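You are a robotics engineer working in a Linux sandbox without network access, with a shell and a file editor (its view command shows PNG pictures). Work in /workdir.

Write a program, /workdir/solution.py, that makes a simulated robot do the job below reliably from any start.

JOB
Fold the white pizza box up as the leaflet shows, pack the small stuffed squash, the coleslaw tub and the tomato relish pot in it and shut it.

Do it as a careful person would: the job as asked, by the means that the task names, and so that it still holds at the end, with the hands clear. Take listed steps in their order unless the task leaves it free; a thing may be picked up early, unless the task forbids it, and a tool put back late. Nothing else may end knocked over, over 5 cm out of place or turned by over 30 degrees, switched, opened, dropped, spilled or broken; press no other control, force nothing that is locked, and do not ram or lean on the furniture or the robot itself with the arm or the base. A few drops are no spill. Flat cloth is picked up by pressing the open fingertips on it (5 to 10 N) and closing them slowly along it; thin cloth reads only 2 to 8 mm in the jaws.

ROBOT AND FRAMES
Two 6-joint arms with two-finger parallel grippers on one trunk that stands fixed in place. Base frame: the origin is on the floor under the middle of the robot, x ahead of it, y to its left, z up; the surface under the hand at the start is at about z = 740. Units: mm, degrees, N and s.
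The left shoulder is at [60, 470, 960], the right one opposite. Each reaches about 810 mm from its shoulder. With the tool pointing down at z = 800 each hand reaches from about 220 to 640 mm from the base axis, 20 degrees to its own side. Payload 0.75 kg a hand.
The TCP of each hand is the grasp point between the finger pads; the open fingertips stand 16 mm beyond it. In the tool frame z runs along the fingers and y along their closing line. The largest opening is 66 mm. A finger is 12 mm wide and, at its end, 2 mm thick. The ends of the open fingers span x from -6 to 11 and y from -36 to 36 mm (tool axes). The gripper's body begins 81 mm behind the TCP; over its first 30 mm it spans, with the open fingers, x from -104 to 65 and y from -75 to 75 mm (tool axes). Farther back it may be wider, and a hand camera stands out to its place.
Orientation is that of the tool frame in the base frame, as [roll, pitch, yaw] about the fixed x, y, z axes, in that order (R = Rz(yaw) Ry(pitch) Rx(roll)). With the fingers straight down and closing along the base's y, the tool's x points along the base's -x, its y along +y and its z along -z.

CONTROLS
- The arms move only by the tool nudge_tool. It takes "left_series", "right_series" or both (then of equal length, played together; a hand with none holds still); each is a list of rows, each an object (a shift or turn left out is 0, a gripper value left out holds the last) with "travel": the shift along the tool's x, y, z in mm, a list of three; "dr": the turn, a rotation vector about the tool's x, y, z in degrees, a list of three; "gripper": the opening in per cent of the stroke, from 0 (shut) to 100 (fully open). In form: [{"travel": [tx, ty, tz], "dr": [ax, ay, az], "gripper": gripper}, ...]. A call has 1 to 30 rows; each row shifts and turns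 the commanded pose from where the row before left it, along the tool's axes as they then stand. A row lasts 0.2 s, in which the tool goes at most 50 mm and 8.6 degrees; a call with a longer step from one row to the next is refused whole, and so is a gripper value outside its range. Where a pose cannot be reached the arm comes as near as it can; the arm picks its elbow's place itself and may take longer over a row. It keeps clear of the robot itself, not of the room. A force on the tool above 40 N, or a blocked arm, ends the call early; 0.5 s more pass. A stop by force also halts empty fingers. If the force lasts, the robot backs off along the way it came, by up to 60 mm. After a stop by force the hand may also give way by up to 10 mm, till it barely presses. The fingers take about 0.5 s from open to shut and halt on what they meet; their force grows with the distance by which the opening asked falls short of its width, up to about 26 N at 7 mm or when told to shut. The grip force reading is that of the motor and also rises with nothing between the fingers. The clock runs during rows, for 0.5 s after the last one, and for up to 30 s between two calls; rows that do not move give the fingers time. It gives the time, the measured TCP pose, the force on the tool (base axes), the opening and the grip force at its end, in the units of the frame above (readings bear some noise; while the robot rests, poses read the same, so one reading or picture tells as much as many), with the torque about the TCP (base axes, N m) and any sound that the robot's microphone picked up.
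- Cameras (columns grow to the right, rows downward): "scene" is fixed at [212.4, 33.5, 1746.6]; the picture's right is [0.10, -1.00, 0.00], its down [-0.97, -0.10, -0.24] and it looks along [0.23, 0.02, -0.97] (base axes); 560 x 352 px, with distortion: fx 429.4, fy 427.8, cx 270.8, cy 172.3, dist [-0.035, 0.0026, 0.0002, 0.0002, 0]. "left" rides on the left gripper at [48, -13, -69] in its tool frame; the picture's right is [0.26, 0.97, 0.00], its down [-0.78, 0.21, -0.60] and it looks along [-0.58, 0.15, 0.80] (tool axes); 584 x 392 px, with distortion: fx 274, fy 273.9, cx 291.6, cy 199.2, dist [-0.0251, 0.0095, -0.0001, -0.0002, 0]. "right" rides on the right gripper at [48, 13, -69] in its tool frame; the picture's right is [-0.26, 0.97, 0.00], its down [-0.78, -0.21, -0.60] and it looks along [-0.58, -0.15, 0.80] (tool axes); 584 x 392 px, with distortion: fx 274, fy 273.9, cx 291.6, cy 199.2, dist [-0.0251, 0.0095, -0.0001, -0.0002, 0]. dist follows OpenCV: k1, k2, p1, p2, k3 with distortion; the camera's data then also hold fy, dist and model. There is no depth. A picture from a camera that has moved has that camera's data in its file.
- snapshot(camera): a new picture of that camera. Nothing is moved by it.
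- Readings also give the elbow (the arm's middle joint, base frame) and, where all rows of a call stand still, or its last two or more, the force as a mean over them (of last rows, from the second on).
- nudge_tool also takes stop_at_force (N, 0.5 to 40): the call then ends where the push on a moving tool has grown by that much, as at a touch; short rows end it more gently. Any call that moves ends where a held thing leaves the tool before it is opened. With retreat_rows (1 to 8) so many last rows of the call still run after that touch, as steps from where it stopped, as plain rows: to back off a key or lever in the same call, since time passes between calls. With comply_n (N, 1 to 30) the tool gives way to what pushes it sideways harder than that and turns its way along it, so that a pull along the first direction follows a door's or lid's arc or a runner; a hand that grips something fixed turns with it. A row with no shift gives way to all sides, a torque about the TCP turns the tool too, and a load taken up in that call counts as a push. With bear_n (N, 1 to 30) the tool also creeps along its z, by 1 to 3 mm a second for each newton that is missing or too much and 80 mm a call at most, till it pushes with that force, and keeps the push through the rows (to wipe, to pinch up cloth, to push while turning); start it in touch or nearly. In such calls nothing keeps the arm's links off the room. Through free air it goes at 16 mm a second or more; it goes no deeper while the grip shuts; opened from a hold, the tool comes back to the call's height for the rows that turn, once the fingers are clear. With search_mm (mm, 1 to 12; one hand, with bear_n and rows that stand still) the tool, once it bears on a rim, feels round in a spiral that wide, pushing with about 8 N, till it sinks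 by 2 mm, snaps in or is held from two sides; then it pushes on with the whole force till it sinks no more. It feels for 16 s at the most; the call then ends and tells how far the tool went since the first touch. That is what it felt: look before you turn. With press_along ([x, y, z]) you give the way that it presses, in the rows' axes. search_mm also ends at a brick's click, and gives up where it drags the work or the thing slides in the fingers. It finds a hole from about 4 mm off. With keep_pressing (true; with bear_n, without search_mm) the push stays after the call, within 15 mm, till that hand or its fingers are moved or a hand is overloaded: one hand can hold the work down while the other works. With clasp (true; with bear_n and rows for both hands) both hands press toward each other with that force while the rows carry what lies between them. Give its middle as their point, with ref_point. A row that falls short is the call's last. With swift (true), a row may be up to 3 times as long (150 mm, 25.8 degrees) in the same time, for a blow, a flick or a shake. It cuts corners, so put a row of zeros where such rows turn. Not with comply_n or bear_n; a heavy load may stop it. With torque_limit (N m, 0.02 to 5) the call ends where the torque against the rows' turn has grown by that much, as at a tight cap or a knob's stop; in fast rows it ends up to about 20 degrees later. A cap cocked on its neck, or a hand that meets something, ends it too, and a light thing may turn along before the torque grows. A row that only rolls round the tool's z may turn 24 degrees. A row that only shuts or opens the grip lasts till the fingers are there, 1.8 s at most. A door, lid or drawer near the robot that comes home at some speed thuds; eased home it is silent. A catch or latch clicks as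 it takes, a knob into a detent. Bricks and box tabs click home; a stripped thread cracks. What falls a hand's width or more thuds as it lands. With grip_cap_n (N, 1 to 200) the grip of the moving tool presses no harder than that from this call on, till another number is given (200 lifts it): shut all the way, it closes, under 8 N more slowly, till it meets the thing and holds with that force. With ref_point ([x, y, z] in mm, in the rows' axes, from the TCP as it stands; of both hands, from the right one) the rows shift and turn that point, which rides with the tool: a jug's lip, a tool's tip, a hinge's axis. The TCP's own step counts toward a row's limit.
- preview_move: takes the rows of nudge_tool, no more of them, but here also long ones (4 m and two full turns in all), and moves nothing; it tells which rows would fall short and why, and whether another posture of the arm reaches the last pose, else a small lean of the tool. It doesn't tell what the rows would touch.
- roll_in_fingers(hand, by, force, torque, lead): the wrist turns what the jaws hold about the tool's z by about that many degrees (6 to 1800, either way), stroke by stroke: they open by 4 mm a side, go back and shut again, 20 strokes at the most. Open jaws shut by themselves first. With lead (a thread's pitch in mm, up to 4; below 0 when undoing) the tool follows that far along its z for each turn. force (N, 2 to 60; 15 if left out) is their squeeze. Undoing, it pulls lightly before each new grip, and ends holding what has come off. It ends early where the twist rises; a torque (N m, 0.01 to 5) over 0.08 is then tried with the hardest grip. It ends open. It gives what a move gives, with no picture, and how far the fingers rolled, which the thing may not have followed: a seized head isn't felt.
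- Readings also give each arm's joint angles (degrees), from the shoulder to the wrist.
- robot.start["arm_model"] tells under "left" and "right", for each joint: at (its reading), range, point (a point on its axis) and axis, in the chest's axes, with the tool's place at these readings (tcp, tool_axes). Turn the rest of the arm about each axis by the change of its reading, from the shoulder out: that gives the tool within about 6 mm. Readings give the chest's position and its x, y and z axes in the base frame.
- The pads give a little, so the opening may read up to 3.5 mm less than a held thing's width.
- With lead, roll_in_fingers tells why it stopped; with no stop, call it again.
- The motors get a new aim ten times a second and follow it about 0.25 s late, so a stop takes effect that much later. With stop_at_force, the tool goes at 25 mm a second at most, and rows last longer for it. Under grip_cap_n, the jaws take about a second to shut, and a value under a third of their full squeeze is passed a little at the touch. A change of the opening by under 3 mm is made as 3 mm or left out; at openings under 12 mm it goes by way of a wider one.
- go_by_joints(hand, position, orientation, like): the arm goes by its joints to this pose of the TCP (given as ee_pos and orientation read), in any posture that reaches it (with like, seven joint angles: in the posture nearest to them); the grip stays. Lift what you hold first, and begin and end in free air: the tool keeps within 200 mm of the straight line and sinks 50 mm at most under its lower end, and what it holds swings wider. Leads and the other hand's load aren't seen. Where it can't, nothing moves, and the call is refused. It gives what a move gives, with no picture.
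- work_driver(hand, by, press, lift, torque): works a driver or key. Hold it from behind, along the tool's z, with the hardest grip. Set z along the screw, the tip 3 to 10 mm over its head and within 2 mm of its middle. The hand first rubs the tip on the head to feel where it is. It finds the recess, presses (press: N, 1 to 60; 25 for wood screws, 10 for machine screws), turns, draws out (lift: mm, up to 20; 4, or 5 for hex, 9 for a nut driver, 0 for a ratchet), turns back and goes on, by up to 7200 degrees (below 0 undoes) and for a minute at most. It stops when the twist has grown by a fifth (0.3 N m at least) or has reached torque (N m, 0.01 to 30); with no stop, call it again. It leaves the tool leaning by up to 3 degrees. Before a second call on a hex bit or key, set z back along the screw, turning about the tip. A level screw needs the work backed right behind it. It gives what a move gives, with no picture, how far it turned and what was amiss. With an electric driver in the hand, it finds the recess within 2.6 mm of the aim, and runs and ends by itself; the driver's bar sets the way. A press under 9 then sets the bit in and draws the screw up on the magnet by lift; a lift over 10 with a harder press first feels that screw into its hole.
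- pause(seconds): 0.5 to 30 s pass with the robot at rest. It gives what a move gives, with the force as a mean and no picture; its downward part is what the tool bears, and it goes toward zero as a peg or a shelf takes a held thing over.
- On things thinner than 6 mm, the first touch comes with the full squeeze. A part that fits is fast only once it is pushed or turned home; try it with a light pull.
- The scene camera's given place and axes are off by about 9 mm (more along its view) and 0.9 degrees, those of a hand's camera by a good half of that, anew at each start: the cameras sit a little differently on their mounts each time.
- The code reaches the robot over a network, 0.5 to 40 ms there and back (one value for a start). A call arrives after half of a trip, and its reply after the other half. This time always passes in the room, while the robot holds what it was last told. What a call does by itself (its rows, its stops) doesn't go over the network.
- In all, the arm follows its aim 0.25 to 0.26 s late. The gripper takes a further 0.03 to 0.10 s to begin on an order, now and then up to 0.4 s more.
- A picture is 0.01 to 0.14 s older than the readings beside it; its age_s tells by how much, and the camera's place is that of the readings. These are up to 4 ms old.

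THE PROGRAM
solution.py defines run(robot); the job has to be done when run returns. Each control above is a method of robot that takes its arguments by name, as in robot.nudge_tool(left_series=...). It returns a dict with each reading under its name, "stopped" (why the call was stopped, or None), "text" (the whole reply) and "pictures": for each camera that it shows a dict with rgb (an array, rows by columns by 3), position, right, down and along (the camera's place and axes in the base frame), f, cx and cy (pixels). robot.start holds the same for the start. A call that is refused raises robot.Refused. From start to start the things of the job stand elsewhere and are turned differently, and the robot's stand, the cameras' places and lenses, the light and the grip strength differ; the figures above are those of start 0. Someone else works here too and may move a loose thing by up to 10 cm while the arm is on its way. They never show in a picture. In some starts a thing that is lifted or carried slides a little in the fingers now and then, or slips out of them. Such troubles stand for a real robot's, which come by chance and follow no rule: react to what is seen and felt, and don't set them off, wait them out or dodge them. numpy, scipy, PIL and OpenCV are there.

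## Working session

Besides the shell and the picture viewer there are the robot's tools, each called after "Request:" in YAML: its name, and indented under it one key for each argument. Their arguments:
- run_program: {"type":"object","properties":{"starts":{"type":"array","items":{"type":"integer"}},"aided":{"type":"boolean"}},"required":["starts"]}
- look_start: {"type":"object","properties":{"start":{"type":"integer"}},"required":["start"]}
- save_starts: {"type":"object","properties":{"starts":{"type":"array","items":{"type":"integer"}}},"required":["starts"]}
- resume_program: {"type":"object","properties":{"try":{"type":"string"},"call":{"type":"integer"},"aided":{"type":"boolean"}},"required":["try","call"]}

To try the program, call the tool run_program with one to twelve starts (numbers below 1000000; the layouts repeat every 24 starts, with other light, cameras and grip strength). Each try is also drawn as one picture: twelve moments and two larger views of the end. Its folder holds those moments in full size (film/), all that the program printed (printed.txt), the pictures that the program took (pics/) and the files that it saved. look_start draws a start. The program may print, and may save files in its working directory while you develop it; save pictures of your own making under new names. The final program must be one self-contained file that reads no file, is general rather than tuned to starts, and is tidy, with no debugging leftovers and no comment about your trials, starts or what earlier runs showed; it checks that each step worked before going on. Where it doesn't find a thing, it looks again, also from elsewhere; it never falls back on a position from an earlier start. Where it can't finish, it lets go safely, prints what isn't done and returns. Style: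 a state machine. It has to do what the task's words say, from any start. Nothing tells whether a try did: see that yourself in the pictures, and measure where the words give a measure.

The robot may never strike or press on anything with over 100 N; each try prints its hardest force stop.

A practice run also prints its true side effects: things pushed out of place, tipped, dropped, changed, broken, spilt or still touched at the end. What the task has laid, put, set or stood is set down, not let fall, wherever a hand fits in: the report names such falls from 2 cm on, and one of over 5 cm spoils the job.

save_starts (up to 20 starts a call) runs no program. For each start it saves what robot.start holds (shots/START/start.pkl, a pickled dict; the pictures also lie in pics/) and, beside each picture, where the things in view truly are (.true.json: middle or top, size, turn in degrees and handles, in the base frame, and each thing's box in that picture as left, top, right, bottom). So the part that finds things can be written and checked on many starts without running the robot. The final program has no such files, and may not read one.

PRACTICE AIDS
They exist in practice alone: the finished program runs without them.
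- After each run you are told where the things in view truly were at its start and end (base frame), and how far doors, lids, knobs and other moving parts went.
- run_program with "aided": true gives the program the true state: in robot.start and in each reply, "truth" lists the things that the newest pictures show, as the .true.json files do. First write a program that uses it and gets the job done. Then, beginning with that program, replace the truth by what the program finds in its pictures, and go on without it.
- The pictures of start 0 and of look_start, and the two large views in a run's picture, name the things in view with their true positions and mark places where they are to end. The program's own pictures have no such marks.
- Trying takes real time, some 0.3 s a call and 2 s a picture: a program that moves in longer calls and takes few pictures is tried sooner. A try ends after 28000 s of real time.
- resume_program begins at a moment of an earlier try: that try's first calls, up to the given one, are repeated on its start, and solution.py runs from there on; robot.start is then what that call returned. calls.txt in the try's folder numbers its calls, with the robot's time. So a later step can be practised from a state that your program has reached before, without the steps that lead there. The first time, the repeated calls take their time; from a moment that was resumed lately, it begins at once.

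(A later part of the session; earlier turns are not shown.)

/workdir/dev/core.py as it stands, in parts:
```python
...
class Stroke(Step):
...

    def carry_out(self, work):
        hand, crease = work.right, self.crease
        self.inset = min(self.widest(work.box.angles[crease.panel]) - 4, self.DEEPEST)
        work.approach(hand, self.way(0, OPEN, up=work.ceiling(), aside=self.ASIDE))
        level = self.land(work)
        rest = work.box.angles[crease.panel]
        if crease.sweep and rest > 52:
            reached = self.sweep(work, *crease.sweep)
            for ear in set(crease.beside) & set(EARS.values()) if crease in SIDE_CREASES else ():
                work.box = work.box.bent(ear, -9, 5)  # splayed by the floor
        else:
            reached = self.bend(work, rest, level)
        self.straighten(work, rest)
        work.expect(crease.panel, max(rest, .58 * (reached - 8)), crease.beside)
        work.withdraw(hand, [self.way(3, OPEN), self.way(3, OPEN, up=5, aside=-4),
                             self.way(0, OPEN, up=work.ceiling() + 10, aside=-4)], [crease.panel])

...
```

```bash
cd /workdir; for s in 18 11 28 37 9 27; do echo "--- $s"; awk '/STEP Lock/{p=1} /^== /{p=0} p' runs/092_start$s/out.txt | grep -v "travel\|home_in\|LOOK" | sed 's/<carry_out//; s/carry_out/co/g; s/ r e / /' | cut -c1-175 | tail -n 24; done 2>/dev/null | head -150
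```

```text
--- 18
   280 push_up:1685 [-1.8 -4.8 -3.5] tip [-11.3 46.2 49.7] F [4.9 3.8 0.5] op 65.5/0 ns=90 fs=90 nfe=119 ffe=118 fw=87 box 433,-339 8
   281 push_up:1686 [-2.9 -6.5 -5.1] tip [-11.2 44.3 47.1] F [2.4 4.1 4.8] op 65.5/0 ns=92 nfe=117 ffe=90 wt=93 box 432,-341 8
   282 free_ears:1699 [-2.0 -7.6 -1.4] tip [-11.1 46.6 47.3] F [1.7 2.1 1.3] op 44.9/2 nfe=115 iw=5 box 435,-357 8
   283 free_ears:1703 [-1.2 -10.2 -0.0] tip [-10.7 50.4 47.0] F [-5.3 -1.2 14.6] op 38.2/0 nfe=89 fw=84 wt=96 box 435,-357 8
   284 free_ears:1705 [-1.2 -8.2 0.1] tip [-8.9 82.1 50.0] F [-3.6 6.7 20.2] op 39.0/2 fw=91 iw=1 box 435,-361 8
   285 free_ears:1706 [-0.6 -10.5 0.1] tip [-8.6 81.4 50.0] F [-2.5 4.7 19.3] op 34.3/0 box 436,-367 8
   286 free_ears:1709 [-0.8 -10.6 -0.1] tip [-9.0 81.1 49.7] F [1.7 1.4 7.9] op 34.3/1 box 436,-367 8
   287 roll_over:1717 [-1.6 -9.9 -6.6] tip [-8.2 42.6 34.9] F [-1.4 -0.2 4.4] op 46.8/0 wt=98 iw=12 box 434,-373 8
   288 roll_over:1724 [-2.8 4.5 -5.4] tip [-8.3 47.1 30.0] F [3.9 4.3 8.6] op 40.6/5 iw=21 box 434,-375 8
   289 roll_over:1724 [-3.1 2.5 -2.8] tip [-9.1 51.4 27.8] F [0.3 3.2 10.4] op 36.3/5 iw=28 box 435,-378 8
   290 roll_over:1724 [-2.9 3.1 -2.4] tip [-8.8 57.1 24.2] F [-1.1 2.8 10.0] op 30.8/6 iw=39 box 435,-379 8
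  STOP stopped in row 2 (right hand): the held thing left the tool; the commanded pose is now the measured one
   291 roll_over:1724 [0.0 0.0 0.0] tip [-8.7 63.0 22.2] F [-0.4 0.5 2.9] op 26.1/2 iw=50 box 436,-383 8
   292 roll_over:1724 [-2.2 0.7 -1.0] tip [-8.5 66.2 19.5] F [-0.9 0.0 16.3] op 21.4/14 nbe=69 iw=58 box 436,-382 8
   293 roll_over:1724 [-2.0 -1.8 0.6] tip [-8.4 66.3 19.2] F [-2.8 -0.9 17.2] op 21.4/28 box 436,-382 8
   294 seat:1731 [0.0 -3.3 1.3] tip [-7.3 88.2 21.7] F [-2.6 -1.3 4.0] op 21.4/28 box 437,-381 8
   295 seat:1731 [1.9 1.0 5.1] tip [-8.2 89.2 25.3] F [0.2 0.2 9.7] op 18.7/28 fw=89 wt=97 iw=63 box 438,-379 7
   296 seat:1731 [2.8 2.0 6.0] tip [-8.2 89.7 26.2] F [0.1 0.9 8.9] op 17.6/28 wt=90 iw=72 box 439,-379 7
   297 seat:1731 [2.8 2.8 5.7] tip [-8.2 89.6 25.8] F [2.1 2.2 5.8] op 15.6/28 ns=90 wt=82 iw=85 box 439,-379 7
   heard: click, click
   298 seat:1731 [1.9 2.4 3.8] tip [-7.8 87.8 23.6] F [0.6 0.5 5.0] op 9.0/24 fbe=68 fw=90 wt=80 iw=101 box 438,-381 7
   299 seat:1734 [2.3 2.2 10.1] tip [-7.4 87.7 23.0] F [-12.5 -4.0 26.4] op 9.0/23 box 438,-381 7
   300 co:1647<step [0.2 1.6 -0.1] tip [-9.8 93.0 22.9] F [2.5 0.6 -2.8] op 29.6/0 wt=82 iw=97 box 438,-381 7
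   301 withdraw:1301 [0.1 -0.7 -3.7] tip [-9.8 90.7 106.4] F [4.3 1.5 -1.7] op 65.5/0 box 438,-381 7
--- 11
   314 push_up:1685 [-0.4 -3.3 -2.0] tip [-11.5 48.8 51.2] F [3.9 4.1 2.6] op 65.9/0 ns=90 fs=90 nfe=128 ffe=130 fw=92 box 418,-277 6
   315 push_up:1686 [-1.0 -3.0 -1.9] tip [-11.8 48.3 50.1] F [4.8 6.6 12.1] op 65.5/0 box 418,-278 6
   316 free_ears:1699 [-0.1 -7.4 -1.9] tip [-11.4 52.6 49.4] F [3.2 3.1 5.1] op 42.5/6 fs=92 nfe=90 ffe=127 nbe=67 wt=89 iw=4 box 419,-295 5
   317 free_ears:1703 [1.6 -9.6 -1.0] tip [-10.8 60.8 49.2] F [-3.4 -1.6 15.8] op 35.3/0 ffe=114 fw=86 wt=94 box 420,-300 5
   318 free_ears:1705 [0.4 -9.2 -0.1] tip [-10.4 92.0 50.0] F [-2.7 3.4 22.4] op 35.3/0 fs=89 ffe=90 fw=90 wt=80 iw=2 box 420,-308 5
   319 free_ears:1706 [1.0 -10.2 0.1] tip [-10.5 92.4 50.1] F [-3.8 6.0 23.1] op 32.0/1 box 421,-313 5
   320 free_ears:1709 [1.4 -10.7 0.4] tip [-10.0 92.6 50.3] F [0.1 2.3 12.5] op 32.0/1 wt=96 iw=6 box 421,-314 5
   321 roll_over:1717 [-0.9 -13.5 -10.4] tip [-11.2 56.1 32.1] F [-3.5 -2.0 6.1] op 44.3/0 wt=99 iw=23 box 420,-323 5
  STOP stopped in row 5 (right hand): the held thing left the tool; the commanded pose is now the measured one
   322 roll_over:1724 [0.0 0.0 0.0] tip [-13.1 56.0 26.1] F [-1.0 -1.2 3.2] op 38.2/1 iw=32 box 419,-332 6
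  STOP stopped in row 3 (right hand): the held thing left the tool; the commanded pose is now the measured one
   323 roll_over:1724 [0.0 0.0 0.0] tip [-13.5 60.9 23.9] F [-0.3 -0.9 1.5] op 32.8/4 iw=39 box 419,-333 6
   324 roll_over:1724 [-7.1 -3.4 -7.7] tip [-13.5 66.0 20.8] F [0.1 0.1 5.5] op 28.4/5 iw=48 box 419,-334 6
  STOP stopped in row 2 (right hand): the held thing left the tool; the commanded pose is now the measured one
   325 roll_over:1724 [0.0 0.0 0.0] tip [-13.3 72.3 20.4] F [-0.9 -1.0 2.0] op 22.0/12 iw=58 box 419,-336 6
   326 roll_over:1724 [-5.6 -4.7 -3.0] tip [-11.8 72.4 19.8] F [-6.3 -2.8 16.1] op 21.6/20 box 419,-335 6
   327 roll_over:1724 [-3.5 -5.5 -1.3] tip [-13.1 72.1 19.7] F [-4.7 -3.3 14.0] op 21.6/32 box 421,-333 5
   328 seat:1731 [1.3 -1.8 1.3] tip [-13.1 93.8 21.7] F [-0.5 -1.5 3.1] op 21.6/33 wt=97 iw=61 box 424,-330 4
   329 seat:1731 [2.5 0.8 4.0] tip [-12.9 95.3 24.2] F [1.8 1.8 7.3] op 19.4/32 fw=89 wt=92 iw=69 box 425,-330 4
   330 seat:1731 [2.1 1.9 3.1] tip [-13.1 94.0 23.0] F [1.7 2.5 5.5] op 10.1/33 fw=90 wt=69 iw=108 box 425,-332 4
   331 seat:1734 [2.5 0.7 8.7] tip [-11.8 94.3 21.6] F [-10.9 -6.9 24.8] op 8.6/33 wt=72 box 426,-334 5
   heard: click, click
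   332 co:1647<step [-0.3 -0.7 -1.9] tip [-15.1 96.7 19.7] F [3.2 1.9 -2.1] op 30.2/0 wt=83 iw=96 box 426,-333 5
   333 withdraw:1301 [-2.2 -1.5 -3.6] tip [-16.8 95.7 106.4] F [2.2 0.4 -1.7] op 65.9/0 box 426,-333 5
--- 28
   332 push_up:1685 [-0.4 -2.4 -1.3] tip [-10.2 44.8 51.8] F [4.1 5.0 4.8] op 65.5/0 ns=88 fs=88 nfe=123 ffe=125 fw=92 box 406,-267 12
   333 push_up:1686 [-1.1 -1.4 -0.9] tip [-10.9 43.9 51.0] F [3.5 7.2 14.1] op 65.5/0 iw=5 box 406,-267 12
   334 free_ears:1699 [-1.0 -10.6 -4.2] tip [-11.1 46.3 48.5] F [3.1 3.9 3.1] op 44.1/3 ns=91 fs=92 nfe=90 ffe=120 wt=89 box 409,-286 11
   335 free_ears:1703 [0.3 -12.9 -2.9] tip [-11.4 54.3 48.2] F [-4.3 -1.7 16.1] op 37.1/0 ffe=100 fw=86 wt=95 box 411,-290 11
   336 free_ears:1705 [0.7 -10.7 0.4] tip [-9.3 87.3 50.1] F [-3.6 6.6 24.8] op 37.8/2 fs=89 ffe=90 fw=90 wt=79 iw=2 box 412,-299 11
   337 free_ears:1706 [1.5 -12.6 0.5] tip [-9.4 87.2 50.3] F [-3.4 5.6 24.2] op 33.1/0 wt=76 box 414,-305 11
   338 free_ears:1709 [2.0 -12.9 0.3] tip [-9.0 86.7 49.8] F [1.5 1.6 14.0] op 33.1/2 wt=95 iw=6 box 414,-305 11
   339 roll_over:1717 [-2.6 -14.6 -10.6] tip [-11.4 48.0 31.4] F [-2.6 -1.8 5.8] op 45.6/0 wt=99 iw=22 box 414,-314 12
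  STOP stopped in row 5 (right hand): the held thing left the tool; the commanded pose is now the measured one
   340 roll_over:1724 [0.0 0.0 0.0] tip [-12.5 51.9 24.9] F [-0.4 -0.6 1.9] op 37.4/5 iw=33 box 414,-325 12
   341 roll_over:1724 [-7.0 -2.6 -8.6] tip [-12.8 54.7 23.1] F [4.6 2.0 5.1] op 33.9/5 iw=38 box 414,-325 12
  STOP stopped in row 2 (right hand): the held thing left the tool; the commanded pose is now the measured one
   342 roll_over:1724 [0.0 0.0 0.0] tip [-13.4 59.4 21.6] F [-0.5 -0.2 2.6] op 30.0/1 iw=46 box 415,-326 12
  STOP stopped in row 3 (right hand): the held thing left the tool; the commanded pose is now the measured one
   343 roll_over:1724 [0.0 0.0 0.0] tip [-12.6 66.6 18.9] F [-0.3 0.4 2.9] op 22.6/4 iw=58 box 415,-328 12
   344 roll_over:1724 [-5.5 -3.7 -3.4] tip [-12.7 67.0 18.3] F [-3.7 -2.0 12.9] op 21.8/22 iw=60 box 416,-327 12
   345 roll_over:1724 [-3.6 -5.0 -1.6] tip [-13.3 67.2 18.3] F [-2.5 -2.3 13.2] op 21.8/33 box 417,-326 11
   346 seat:1731 [-1.0 -3.1 0.1] tip [-12.9 90.2 20.5] F [-2.2 -0.7 3.3] op 21.8/33 wt=97 box 419,-325 11
   347 seat:1731 [0.5 0.3 2.7] tip [-12.5 88.9 22.8] F [2.6 2.9 2.0] op 14.0/33 wt=72 iw=98 box 420,-324 11
   348 seat:1731 [-0.1 -0.4 1.2] tip [-12.0 88.8 21.1] F [2.5 1.6 -0.1] op 8.6/31 wt=76 iw=104 box 421,-327 12
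   349 seat:1734 [1.8 -0.1 7.4] tip [-13.5 89.6 20.3] F [-10.9 -4.2 21.7] op 8.6/32 wt=78 iw=102 box 423,-327 11
   heard: click, click
   350 co:1647<step [-1.1 -1.5 -1.4] tip [-16.7 91.9 18.9] F [3.2 1.6 -1.9] op 30.0/0 wt=83 iw=96 box 423,-327 11
   351 withdraw:1301 [-0.4 -1.7 -2.1] tip [-15.8 91.7 107.9] F [4.4 1.8 -1.3] op 65.9/0 box 423,-327 11
--- 37
   314 push_up:1685 [1.0 -3.2 -5.7] tip [-10.4 45.3 47.7] F [2.6 3.9 2.5] op 65.8/0 ns=92 fs=90 nfe=114 ffe=90 fw=88 wt=93 box 368,-259 2
   315 push_up:1686 [0.8 -1.4 -5.0] tip [-10.4 45.3 47.2] F [2.7 5.3 11.3] op 65.5/0 iw=4 box 368,-259 2
   316 free_ears:1699 [0.1 -6.7 -2.0] tip [-10.2 44.1 46.7] F [0.1 2.8 4.3] op 45.2/3 nfe=112 iw=6 box 367,-271 2
   317 free_ears:1703 [1.9 -8.4 -0.5] tip [-10.6 50.9 46.8] F [-4.9 -2.7 22.7] op 38.5/0 nfe=110 wt=92 iw=8 box 369,-273 2
   318 free_ears:1705 [1.8 -8.8 -0.6] tip [-8.5 85.0 49.4] F [-2.3 6.4 21.8] op 39.0/2 ns=90 nfe=90 fw=90 wt=79 iw=2 box 368,-280 2
   319 free_ears:1706 [2.1 -8.2 -0.3] tip [-9.1 85.2 49.6] F [-1.8 4.6 23.1] op 34.3/1 wt=76 box 369,-284 2
   320 free_ears:1709 [2.0 -11.5 -0.9] tip [-9.3 84.9 49.0] F [-0.2 1.0 14.3] op 34.6/1 wt=96 iw=6 box 369,-287 2
   321 roll_over:1717 [-1.7 -10.4 -12.1] tip [-12.4 43.3 29.0] F [-3.2 -2.8 5.4] op 46.3/0 wt=99 iw=22 box 368,-290 3
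   322 roll_over:1724 [-4.0 -3.8 -10.2] tip [-13.6 47.5 25.5] F [2.3 2.0 -0.2] op 39.5/5 iw=29 box 368,-304 3
  STOP stopped in row 2 (right hand): the held thing left the tool; the commanded pose is now the measured one
   323 roll_over:1724 [0.0 0.0 0.0] tip [-12.7 53.7 23.4] F [-0.4 0.3 3.1] op 33.5/3 iw=38 box 368,-306 3
   324 roll_over:1724 [-4.1 -4.6 -5.8] tip [-12.2 55.1 20.7] F [1.0 0.7 5.0] op 31.5/6 iw=43 box 367,-306 3
  STOP stopped in row 2 (right hand): the held thing left the tool; the commanded pose is now the measured one
   325 roll_over:1724 [0.0 0.0 0.0] tip [-12.7 64.5 17.0] F [0.8 0.6 2.8] op 22.9/7 iw=58 box 367,-309 3
   326 roll_over:1724 [-3.9 -5.6 -3.7] tip [-13.9 64.1 16.6] F [-1.4 -1.4 14.8] op 22.6/16 box 368,-308 2
   327 roll_over:1724 [-2.6 -6.7 -2.0] tip [-12.7 64.7 16.5] F [-3.5 -4.7 14.7] op 22.6/29 box 368,-307 2
   328 seat:1731 [2.6 -0.1 1.2] tip [-13.6 87.3 21.6] F [1.4 2.4 1.6] op 22.4/28 wt=97 iw=60 box 373,-302 1 z743 t1
   329 seat:1731 [-0.1 2.0 3.6] tip [-13.1 87.9 23.8] F [1.1 2.1 5.0] op 19.2/28 fw=89 wt=94 iw=66 box 371,-302 2
   330 seat:1731 [0.1 2.8 3.3] tip [-12.7 88.0 23.5] F [1.4 2.2 5.6] op 17.7/29 wt=86 iw=78 box 371,-302 2
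   331 seat:1731 [-0.6 1.9 1.9] tip [-13.4 87.1 21.8] F [2.7 2.3 1.9] op 9.6/29 fw=90 wt=69 iw=110 box 371,-306 2
   332 seat:1734 [-0.5 1.1 7.4] tip [-12.3 86.8 20.4] F [-6.1 -4.1 20.5] op 8.6/29 wt=79 iw=102 box 370,-307 2
   heard: click, click
   333 co:1647<step [-1.7 -1.3 -1.0] tip [-13.5 89.7 19.4] F [2.2 2.8 -2.3] op 30.4/0 wt=83 iw=96 box 370,-307 2
   334 withdraw:1301 [-1.6 -1.9 -2.5] tip [-13.3 88.9 107.5] F [2.3 2.0 -1.2] op 66.0/0 box 370,-307 2
--- 9
 STEP Lock {'x': -10, 'finger': 1} margin 51 at [415.1 -280.7] -6 cpu 0.0
   319 push_up:1683 [-2.8 -0.6 0.5] tip [-11.9 69.1 60.6] F [3.7 5.2 1.7] op 65.6/0 nfe=101 ffe=102 fw=70 wt=89 iw=2 box 414,-307 -5
   320 push_up:1685 [-2.6 -2.9 -1.7] tip [-12.5 49.8 51.4] F [4.3 4.6 2.8] op 65.6/0 ns=88 fs=88 nfe=126 ffe=126 fw=88 box 414,-313 -5
   321 push_up:1686 [-3.6 -7.7 -4.6] tip [-13.1 46.0 47.8] F [1.8 3.3 4.7] op 65.6/0 ns=92 fs=92 nfe=120 ffe=121 fw=90 wt=91 box 413,-316 -5
   322 free_ears:1699 [-0.8 -4.8 -2.0] tip [-13.4 45.1 47.4] F [2.3 3.7 2.3] op 46.2/4 ns=90 nfe=90 ffe=119 fw=88 iw=5 box 415,-327 -5
   323 free_ears:1703 [1.5 -7.1 -1.1] tip [-12.8 54.8 46.9] F [-4.2 -3.4 15.2] op 38.6/0 ffe=89 nbe=68 fw=83 wt=95 iw=8 box 416,-332 -5
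   324 free_ears:1705 [1.9 -6.6 0.5] tip [-11.4 86.0 49.8] F [-3.1 6.6 20.0] op 39.4/2 fw=91 iw=1 box 416,-334 -5
   325 free_ears:1706 [2.2 -6.0 0.7] tip [-11.5 85.7 49.9] F [-4.3 5.0 20.4] op 35.6/1 box 416,-337 -5
   326 free_ears:1709 [1.8 -7.7 0.3] tip [-12.4 86.9 49.5] F [0.1 1.5 10.4] op 35.9/1 iw=3 box 416,-340 -5
   327 roll_over:1717 [0.9 -10.1 -6.5] tip [-13.5 49.7 34.6] F [-0.2 -1.5 5.5] op 47.5/0 wt=99 iw=17 box 415,-348 -4
   328 roll_over:1724 [-1.6 -1.3 -6.6] tip [-14.7 46.5 28.3] F [3.4 2.7 3.5] op 42.4/6 iw=22 box 414,-348 -4
   329 roll_over:1724 [-1.5 -0.9 -4.6] tip [-14.3 51.6 25.2] F [2.3 3.5 9.0] op 37.3/6 iw=30 box 414,-349 -4
  STOP stopped in row 2 (right hand): the held thing left the tool; the commanded pose is now the measured one
   330 roll_over:1724 [0.0 0.0 0.0] tip [-14.5 64.9 21.1] F [0.6 1.0 1.6] op 23.5/6 iw=54 box 413,-355 -5
   331 roll_over:1724 [-3.9 -5.8 -6.7] tip [-17.1 57.4 15.1] F [1.3 -0.2 3.8] op 31.9/1 iw=48 box 413,-354 -5
   332 roll_over:1724 [-4.2 -5.3 -5.5] tip [-16.4 65.2 13.6] F [-2.7 -2.3 11.1] op 23.8/17 iw=58 box 412,-355 -5
   333 roll_over:1724 [-3.0 -6.4 -3.3] tip [-16.1 66.0 13.9] F [-2.3 -2.3 11.2] op 23.2/28 iw=60 box 413,-354 -5
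   334 seat:1731 [0.3 -1.2 -1.0] tip [-15.9 89.7 19.3] F [0.2 0.6 -1.7] op 22.4/25 fw=89 wt=96 iw=63 box 417,-351 -5 z743 t1
   335 seat:1731 [-0.2 0.5 0.8] tip [-15.5 89.4 21.1] F [1.8 1.5 2.4] op 18.1/29 fs=90 wt=85 iw=80 box 416,-351 -5
   336 seat:1731 [-0.4 -0.5 -0.6] tip [-16.2 88.8 19.2] F [2.8 2.8 0.5] op 8.9/21 fw=90 wt=77 iw=103 box 416,-356 -5
   heard: click, click
   337 seat:1734 [0.1 -0.7 5.3] tip [-15.6 88.5 18.2] F [-9.5 -6.5 22.0] op 8.6/20 wt=81 iw=100 box 416,-356 -5
   338 co:1647<step [-2.2 -1.6 -3.7] tip [-18.0 91.1 14.4] F [3.6 3.2 -2.1] op 30.5/0 iw=98 box 416,-356 -5
   339 withdraw:1301 [-1.0 -1.1 -2.4] tip [-16.6 91.3 107.6] F [3.9 3.8 -1.4] op 65.6/0 box 416,-356 -5
--- 27
   459 withdraw:1301<give_up [6.1 -0.1 12.1] tip [2.2 143.9 127.3] F [0.7 0.6 -2.0] op 66.0/0 wt=58 box 544,-371 44
 STEP Lock {'x': -10, 'finger': 1} margin 77 at [547.5 -373.4] 44 cpu 0.0
   485 push_up:1683 [2.8 -0.2 -1.2] tip [-6.8 58.6 58.8] F [-3.1 2.4 3.8] op 65.7/0 ns=83 fs=83 nfe=104 ffe=104 fw=76 wt=86 iw=6 box 563,-390 44
   486 push_up:1685 [1.8 -2.1 -4.1] tip [-8.1 39.4 48.9] F [-3.4 3.1 3.4] op 65.7/0 ns=90 fs=90 nfe=120 ffe=119 fw=90 box 567,-394 44
   487 push_up:1686 [0.8 -0.8 -5.0] tip [-8.2 38.0 46.9] F [2.3 1.8 9.9] op 65.7/0 iw=8 box 566,-394 44
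   488 free_ears:1699 [-3.8 -5.4 -1.8] tip [-7.8 40.0 46.6] F [-3.1 4.1 8.2] op 48.0/4 nfe=118 ffe=90 iw=10 box 572,-409 44
   489 free_ears:1703 [-5.9 -9.9 0.7] tip [-7.5 48.2 47.4] F [5.2 -3.2 6.2] op 41.2/0 nfe=112 nbe=65 fw=87 wt=89 box 574,-414 44
   490 free_ears:1705 [-13.9 -16.5 -1.9] tip [-7.4 86.0 49.5] F [4.6 1.9 10.8] op 41.5/1 nfe=90 fw=90 wt=76 iw=6 box 579,-431 43
   491 free_ears:1706 [-14.1 -15.8 -2.1] tip [-7.9 85.2 49.3] F [3.1 3.1 12.4] op 36.9/1 ns=89 fs=89 wt=74 box 581,-433 43
   492 free_ears:1709 [-13.3 -16.2 -2.1] tip [-7.4 84.6 49.3] F [-3.9 2.3 7.7] op 36.9/1 wt=93 iw=9 box 581,-433 43
   493 roll_over:1717 [-5.9 -9.1 -3.4] tip [-5.9 46.4 36.6] F [3.8 -3.2 0.5] op 49.6/1 wt=98 iw=14 box 590,-435 43
   494 roll_over:1724 [-0.7 0.2 -3.5] tip [-0.8 44.6 30.6] F [-5.5 4.0 5.9] op 42.2/5 iw=21 box 589,-433 43
   495 roll_over:1724 [0.6 -0.0 -1.4] tip [-1.2 48.9 27.7] F [-6.8 4.2 7.8] op 38.1/3 iw=28 box 591,-433 43
  STOP stopped in row 2 (right hand): the held thing left the tool; the commanded pose is now the measured one
   496 roll_over:1724 [0.0 0.0 0.0] tip [0.2 55.5 25.0] F [0.4 -0.6 4.2] op 31.6/5 iw=39 box 592,-435 43
   497 roll_over:1724 [-4.6 4.0 -9.6] tip [-4.8 60.9 11.2] F [3.4 -3.0 6.3] op 26.4/3 iw=58 box 589,-433 43
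   498 roll_over:1724 [-4.6 2.9 -5.4] tip [-4.2 64.1 12.6] F [-3.8 3.7 3.2] op 23.6/20 fw=89 wt=96 iw=63 box 589,-434 43
   499 roll_over:1724 [-2.4 -0.9 -2.5] tip [-4.2 64.1 13.5] F [-4.4 3.1 4.1] op 23.2/32 box 591,-433 43 z743 t1
   500 seat:1731 [0.6 -3.3 1.0] tip [-3.8 87.1 21.2] F [-0.5 -0.4 0.2] op 18.6/25 wt=82 iw=85 bw=3 box 593,-431 43 z746 t3
   501 seat:1731 [1.4 -0.3 -0.7] tip [-4.5 86.3 19.1] F [-3.4 2.5 2.3] op 8.4/29 fbe=66 fw=90 wt=77 iw=103 box 596,-430 44 z745 t2
   502 seat:1734 [1.0 -0.2 0.1] tip [-4.3 87.3 13.0] F [2.0 -1.4 8.1] op 8.4/29 bw=0 box 596,-431 44
   heard: click, click
   503 co:1647<step [-0.4 0.2 -0.5] tip [-5.5 91.6 12.5] F [-2.7 1.9 1.3] op 30.1/0 wt=82 iw=97 box 596,-431 44
   504 withdraw:1301 [0.0 0.8 -1.6] tip [-5.2 92.2 108.6] F [-4.1 2.7 -0.4] op 66.0/0 box 596,-431 44
```

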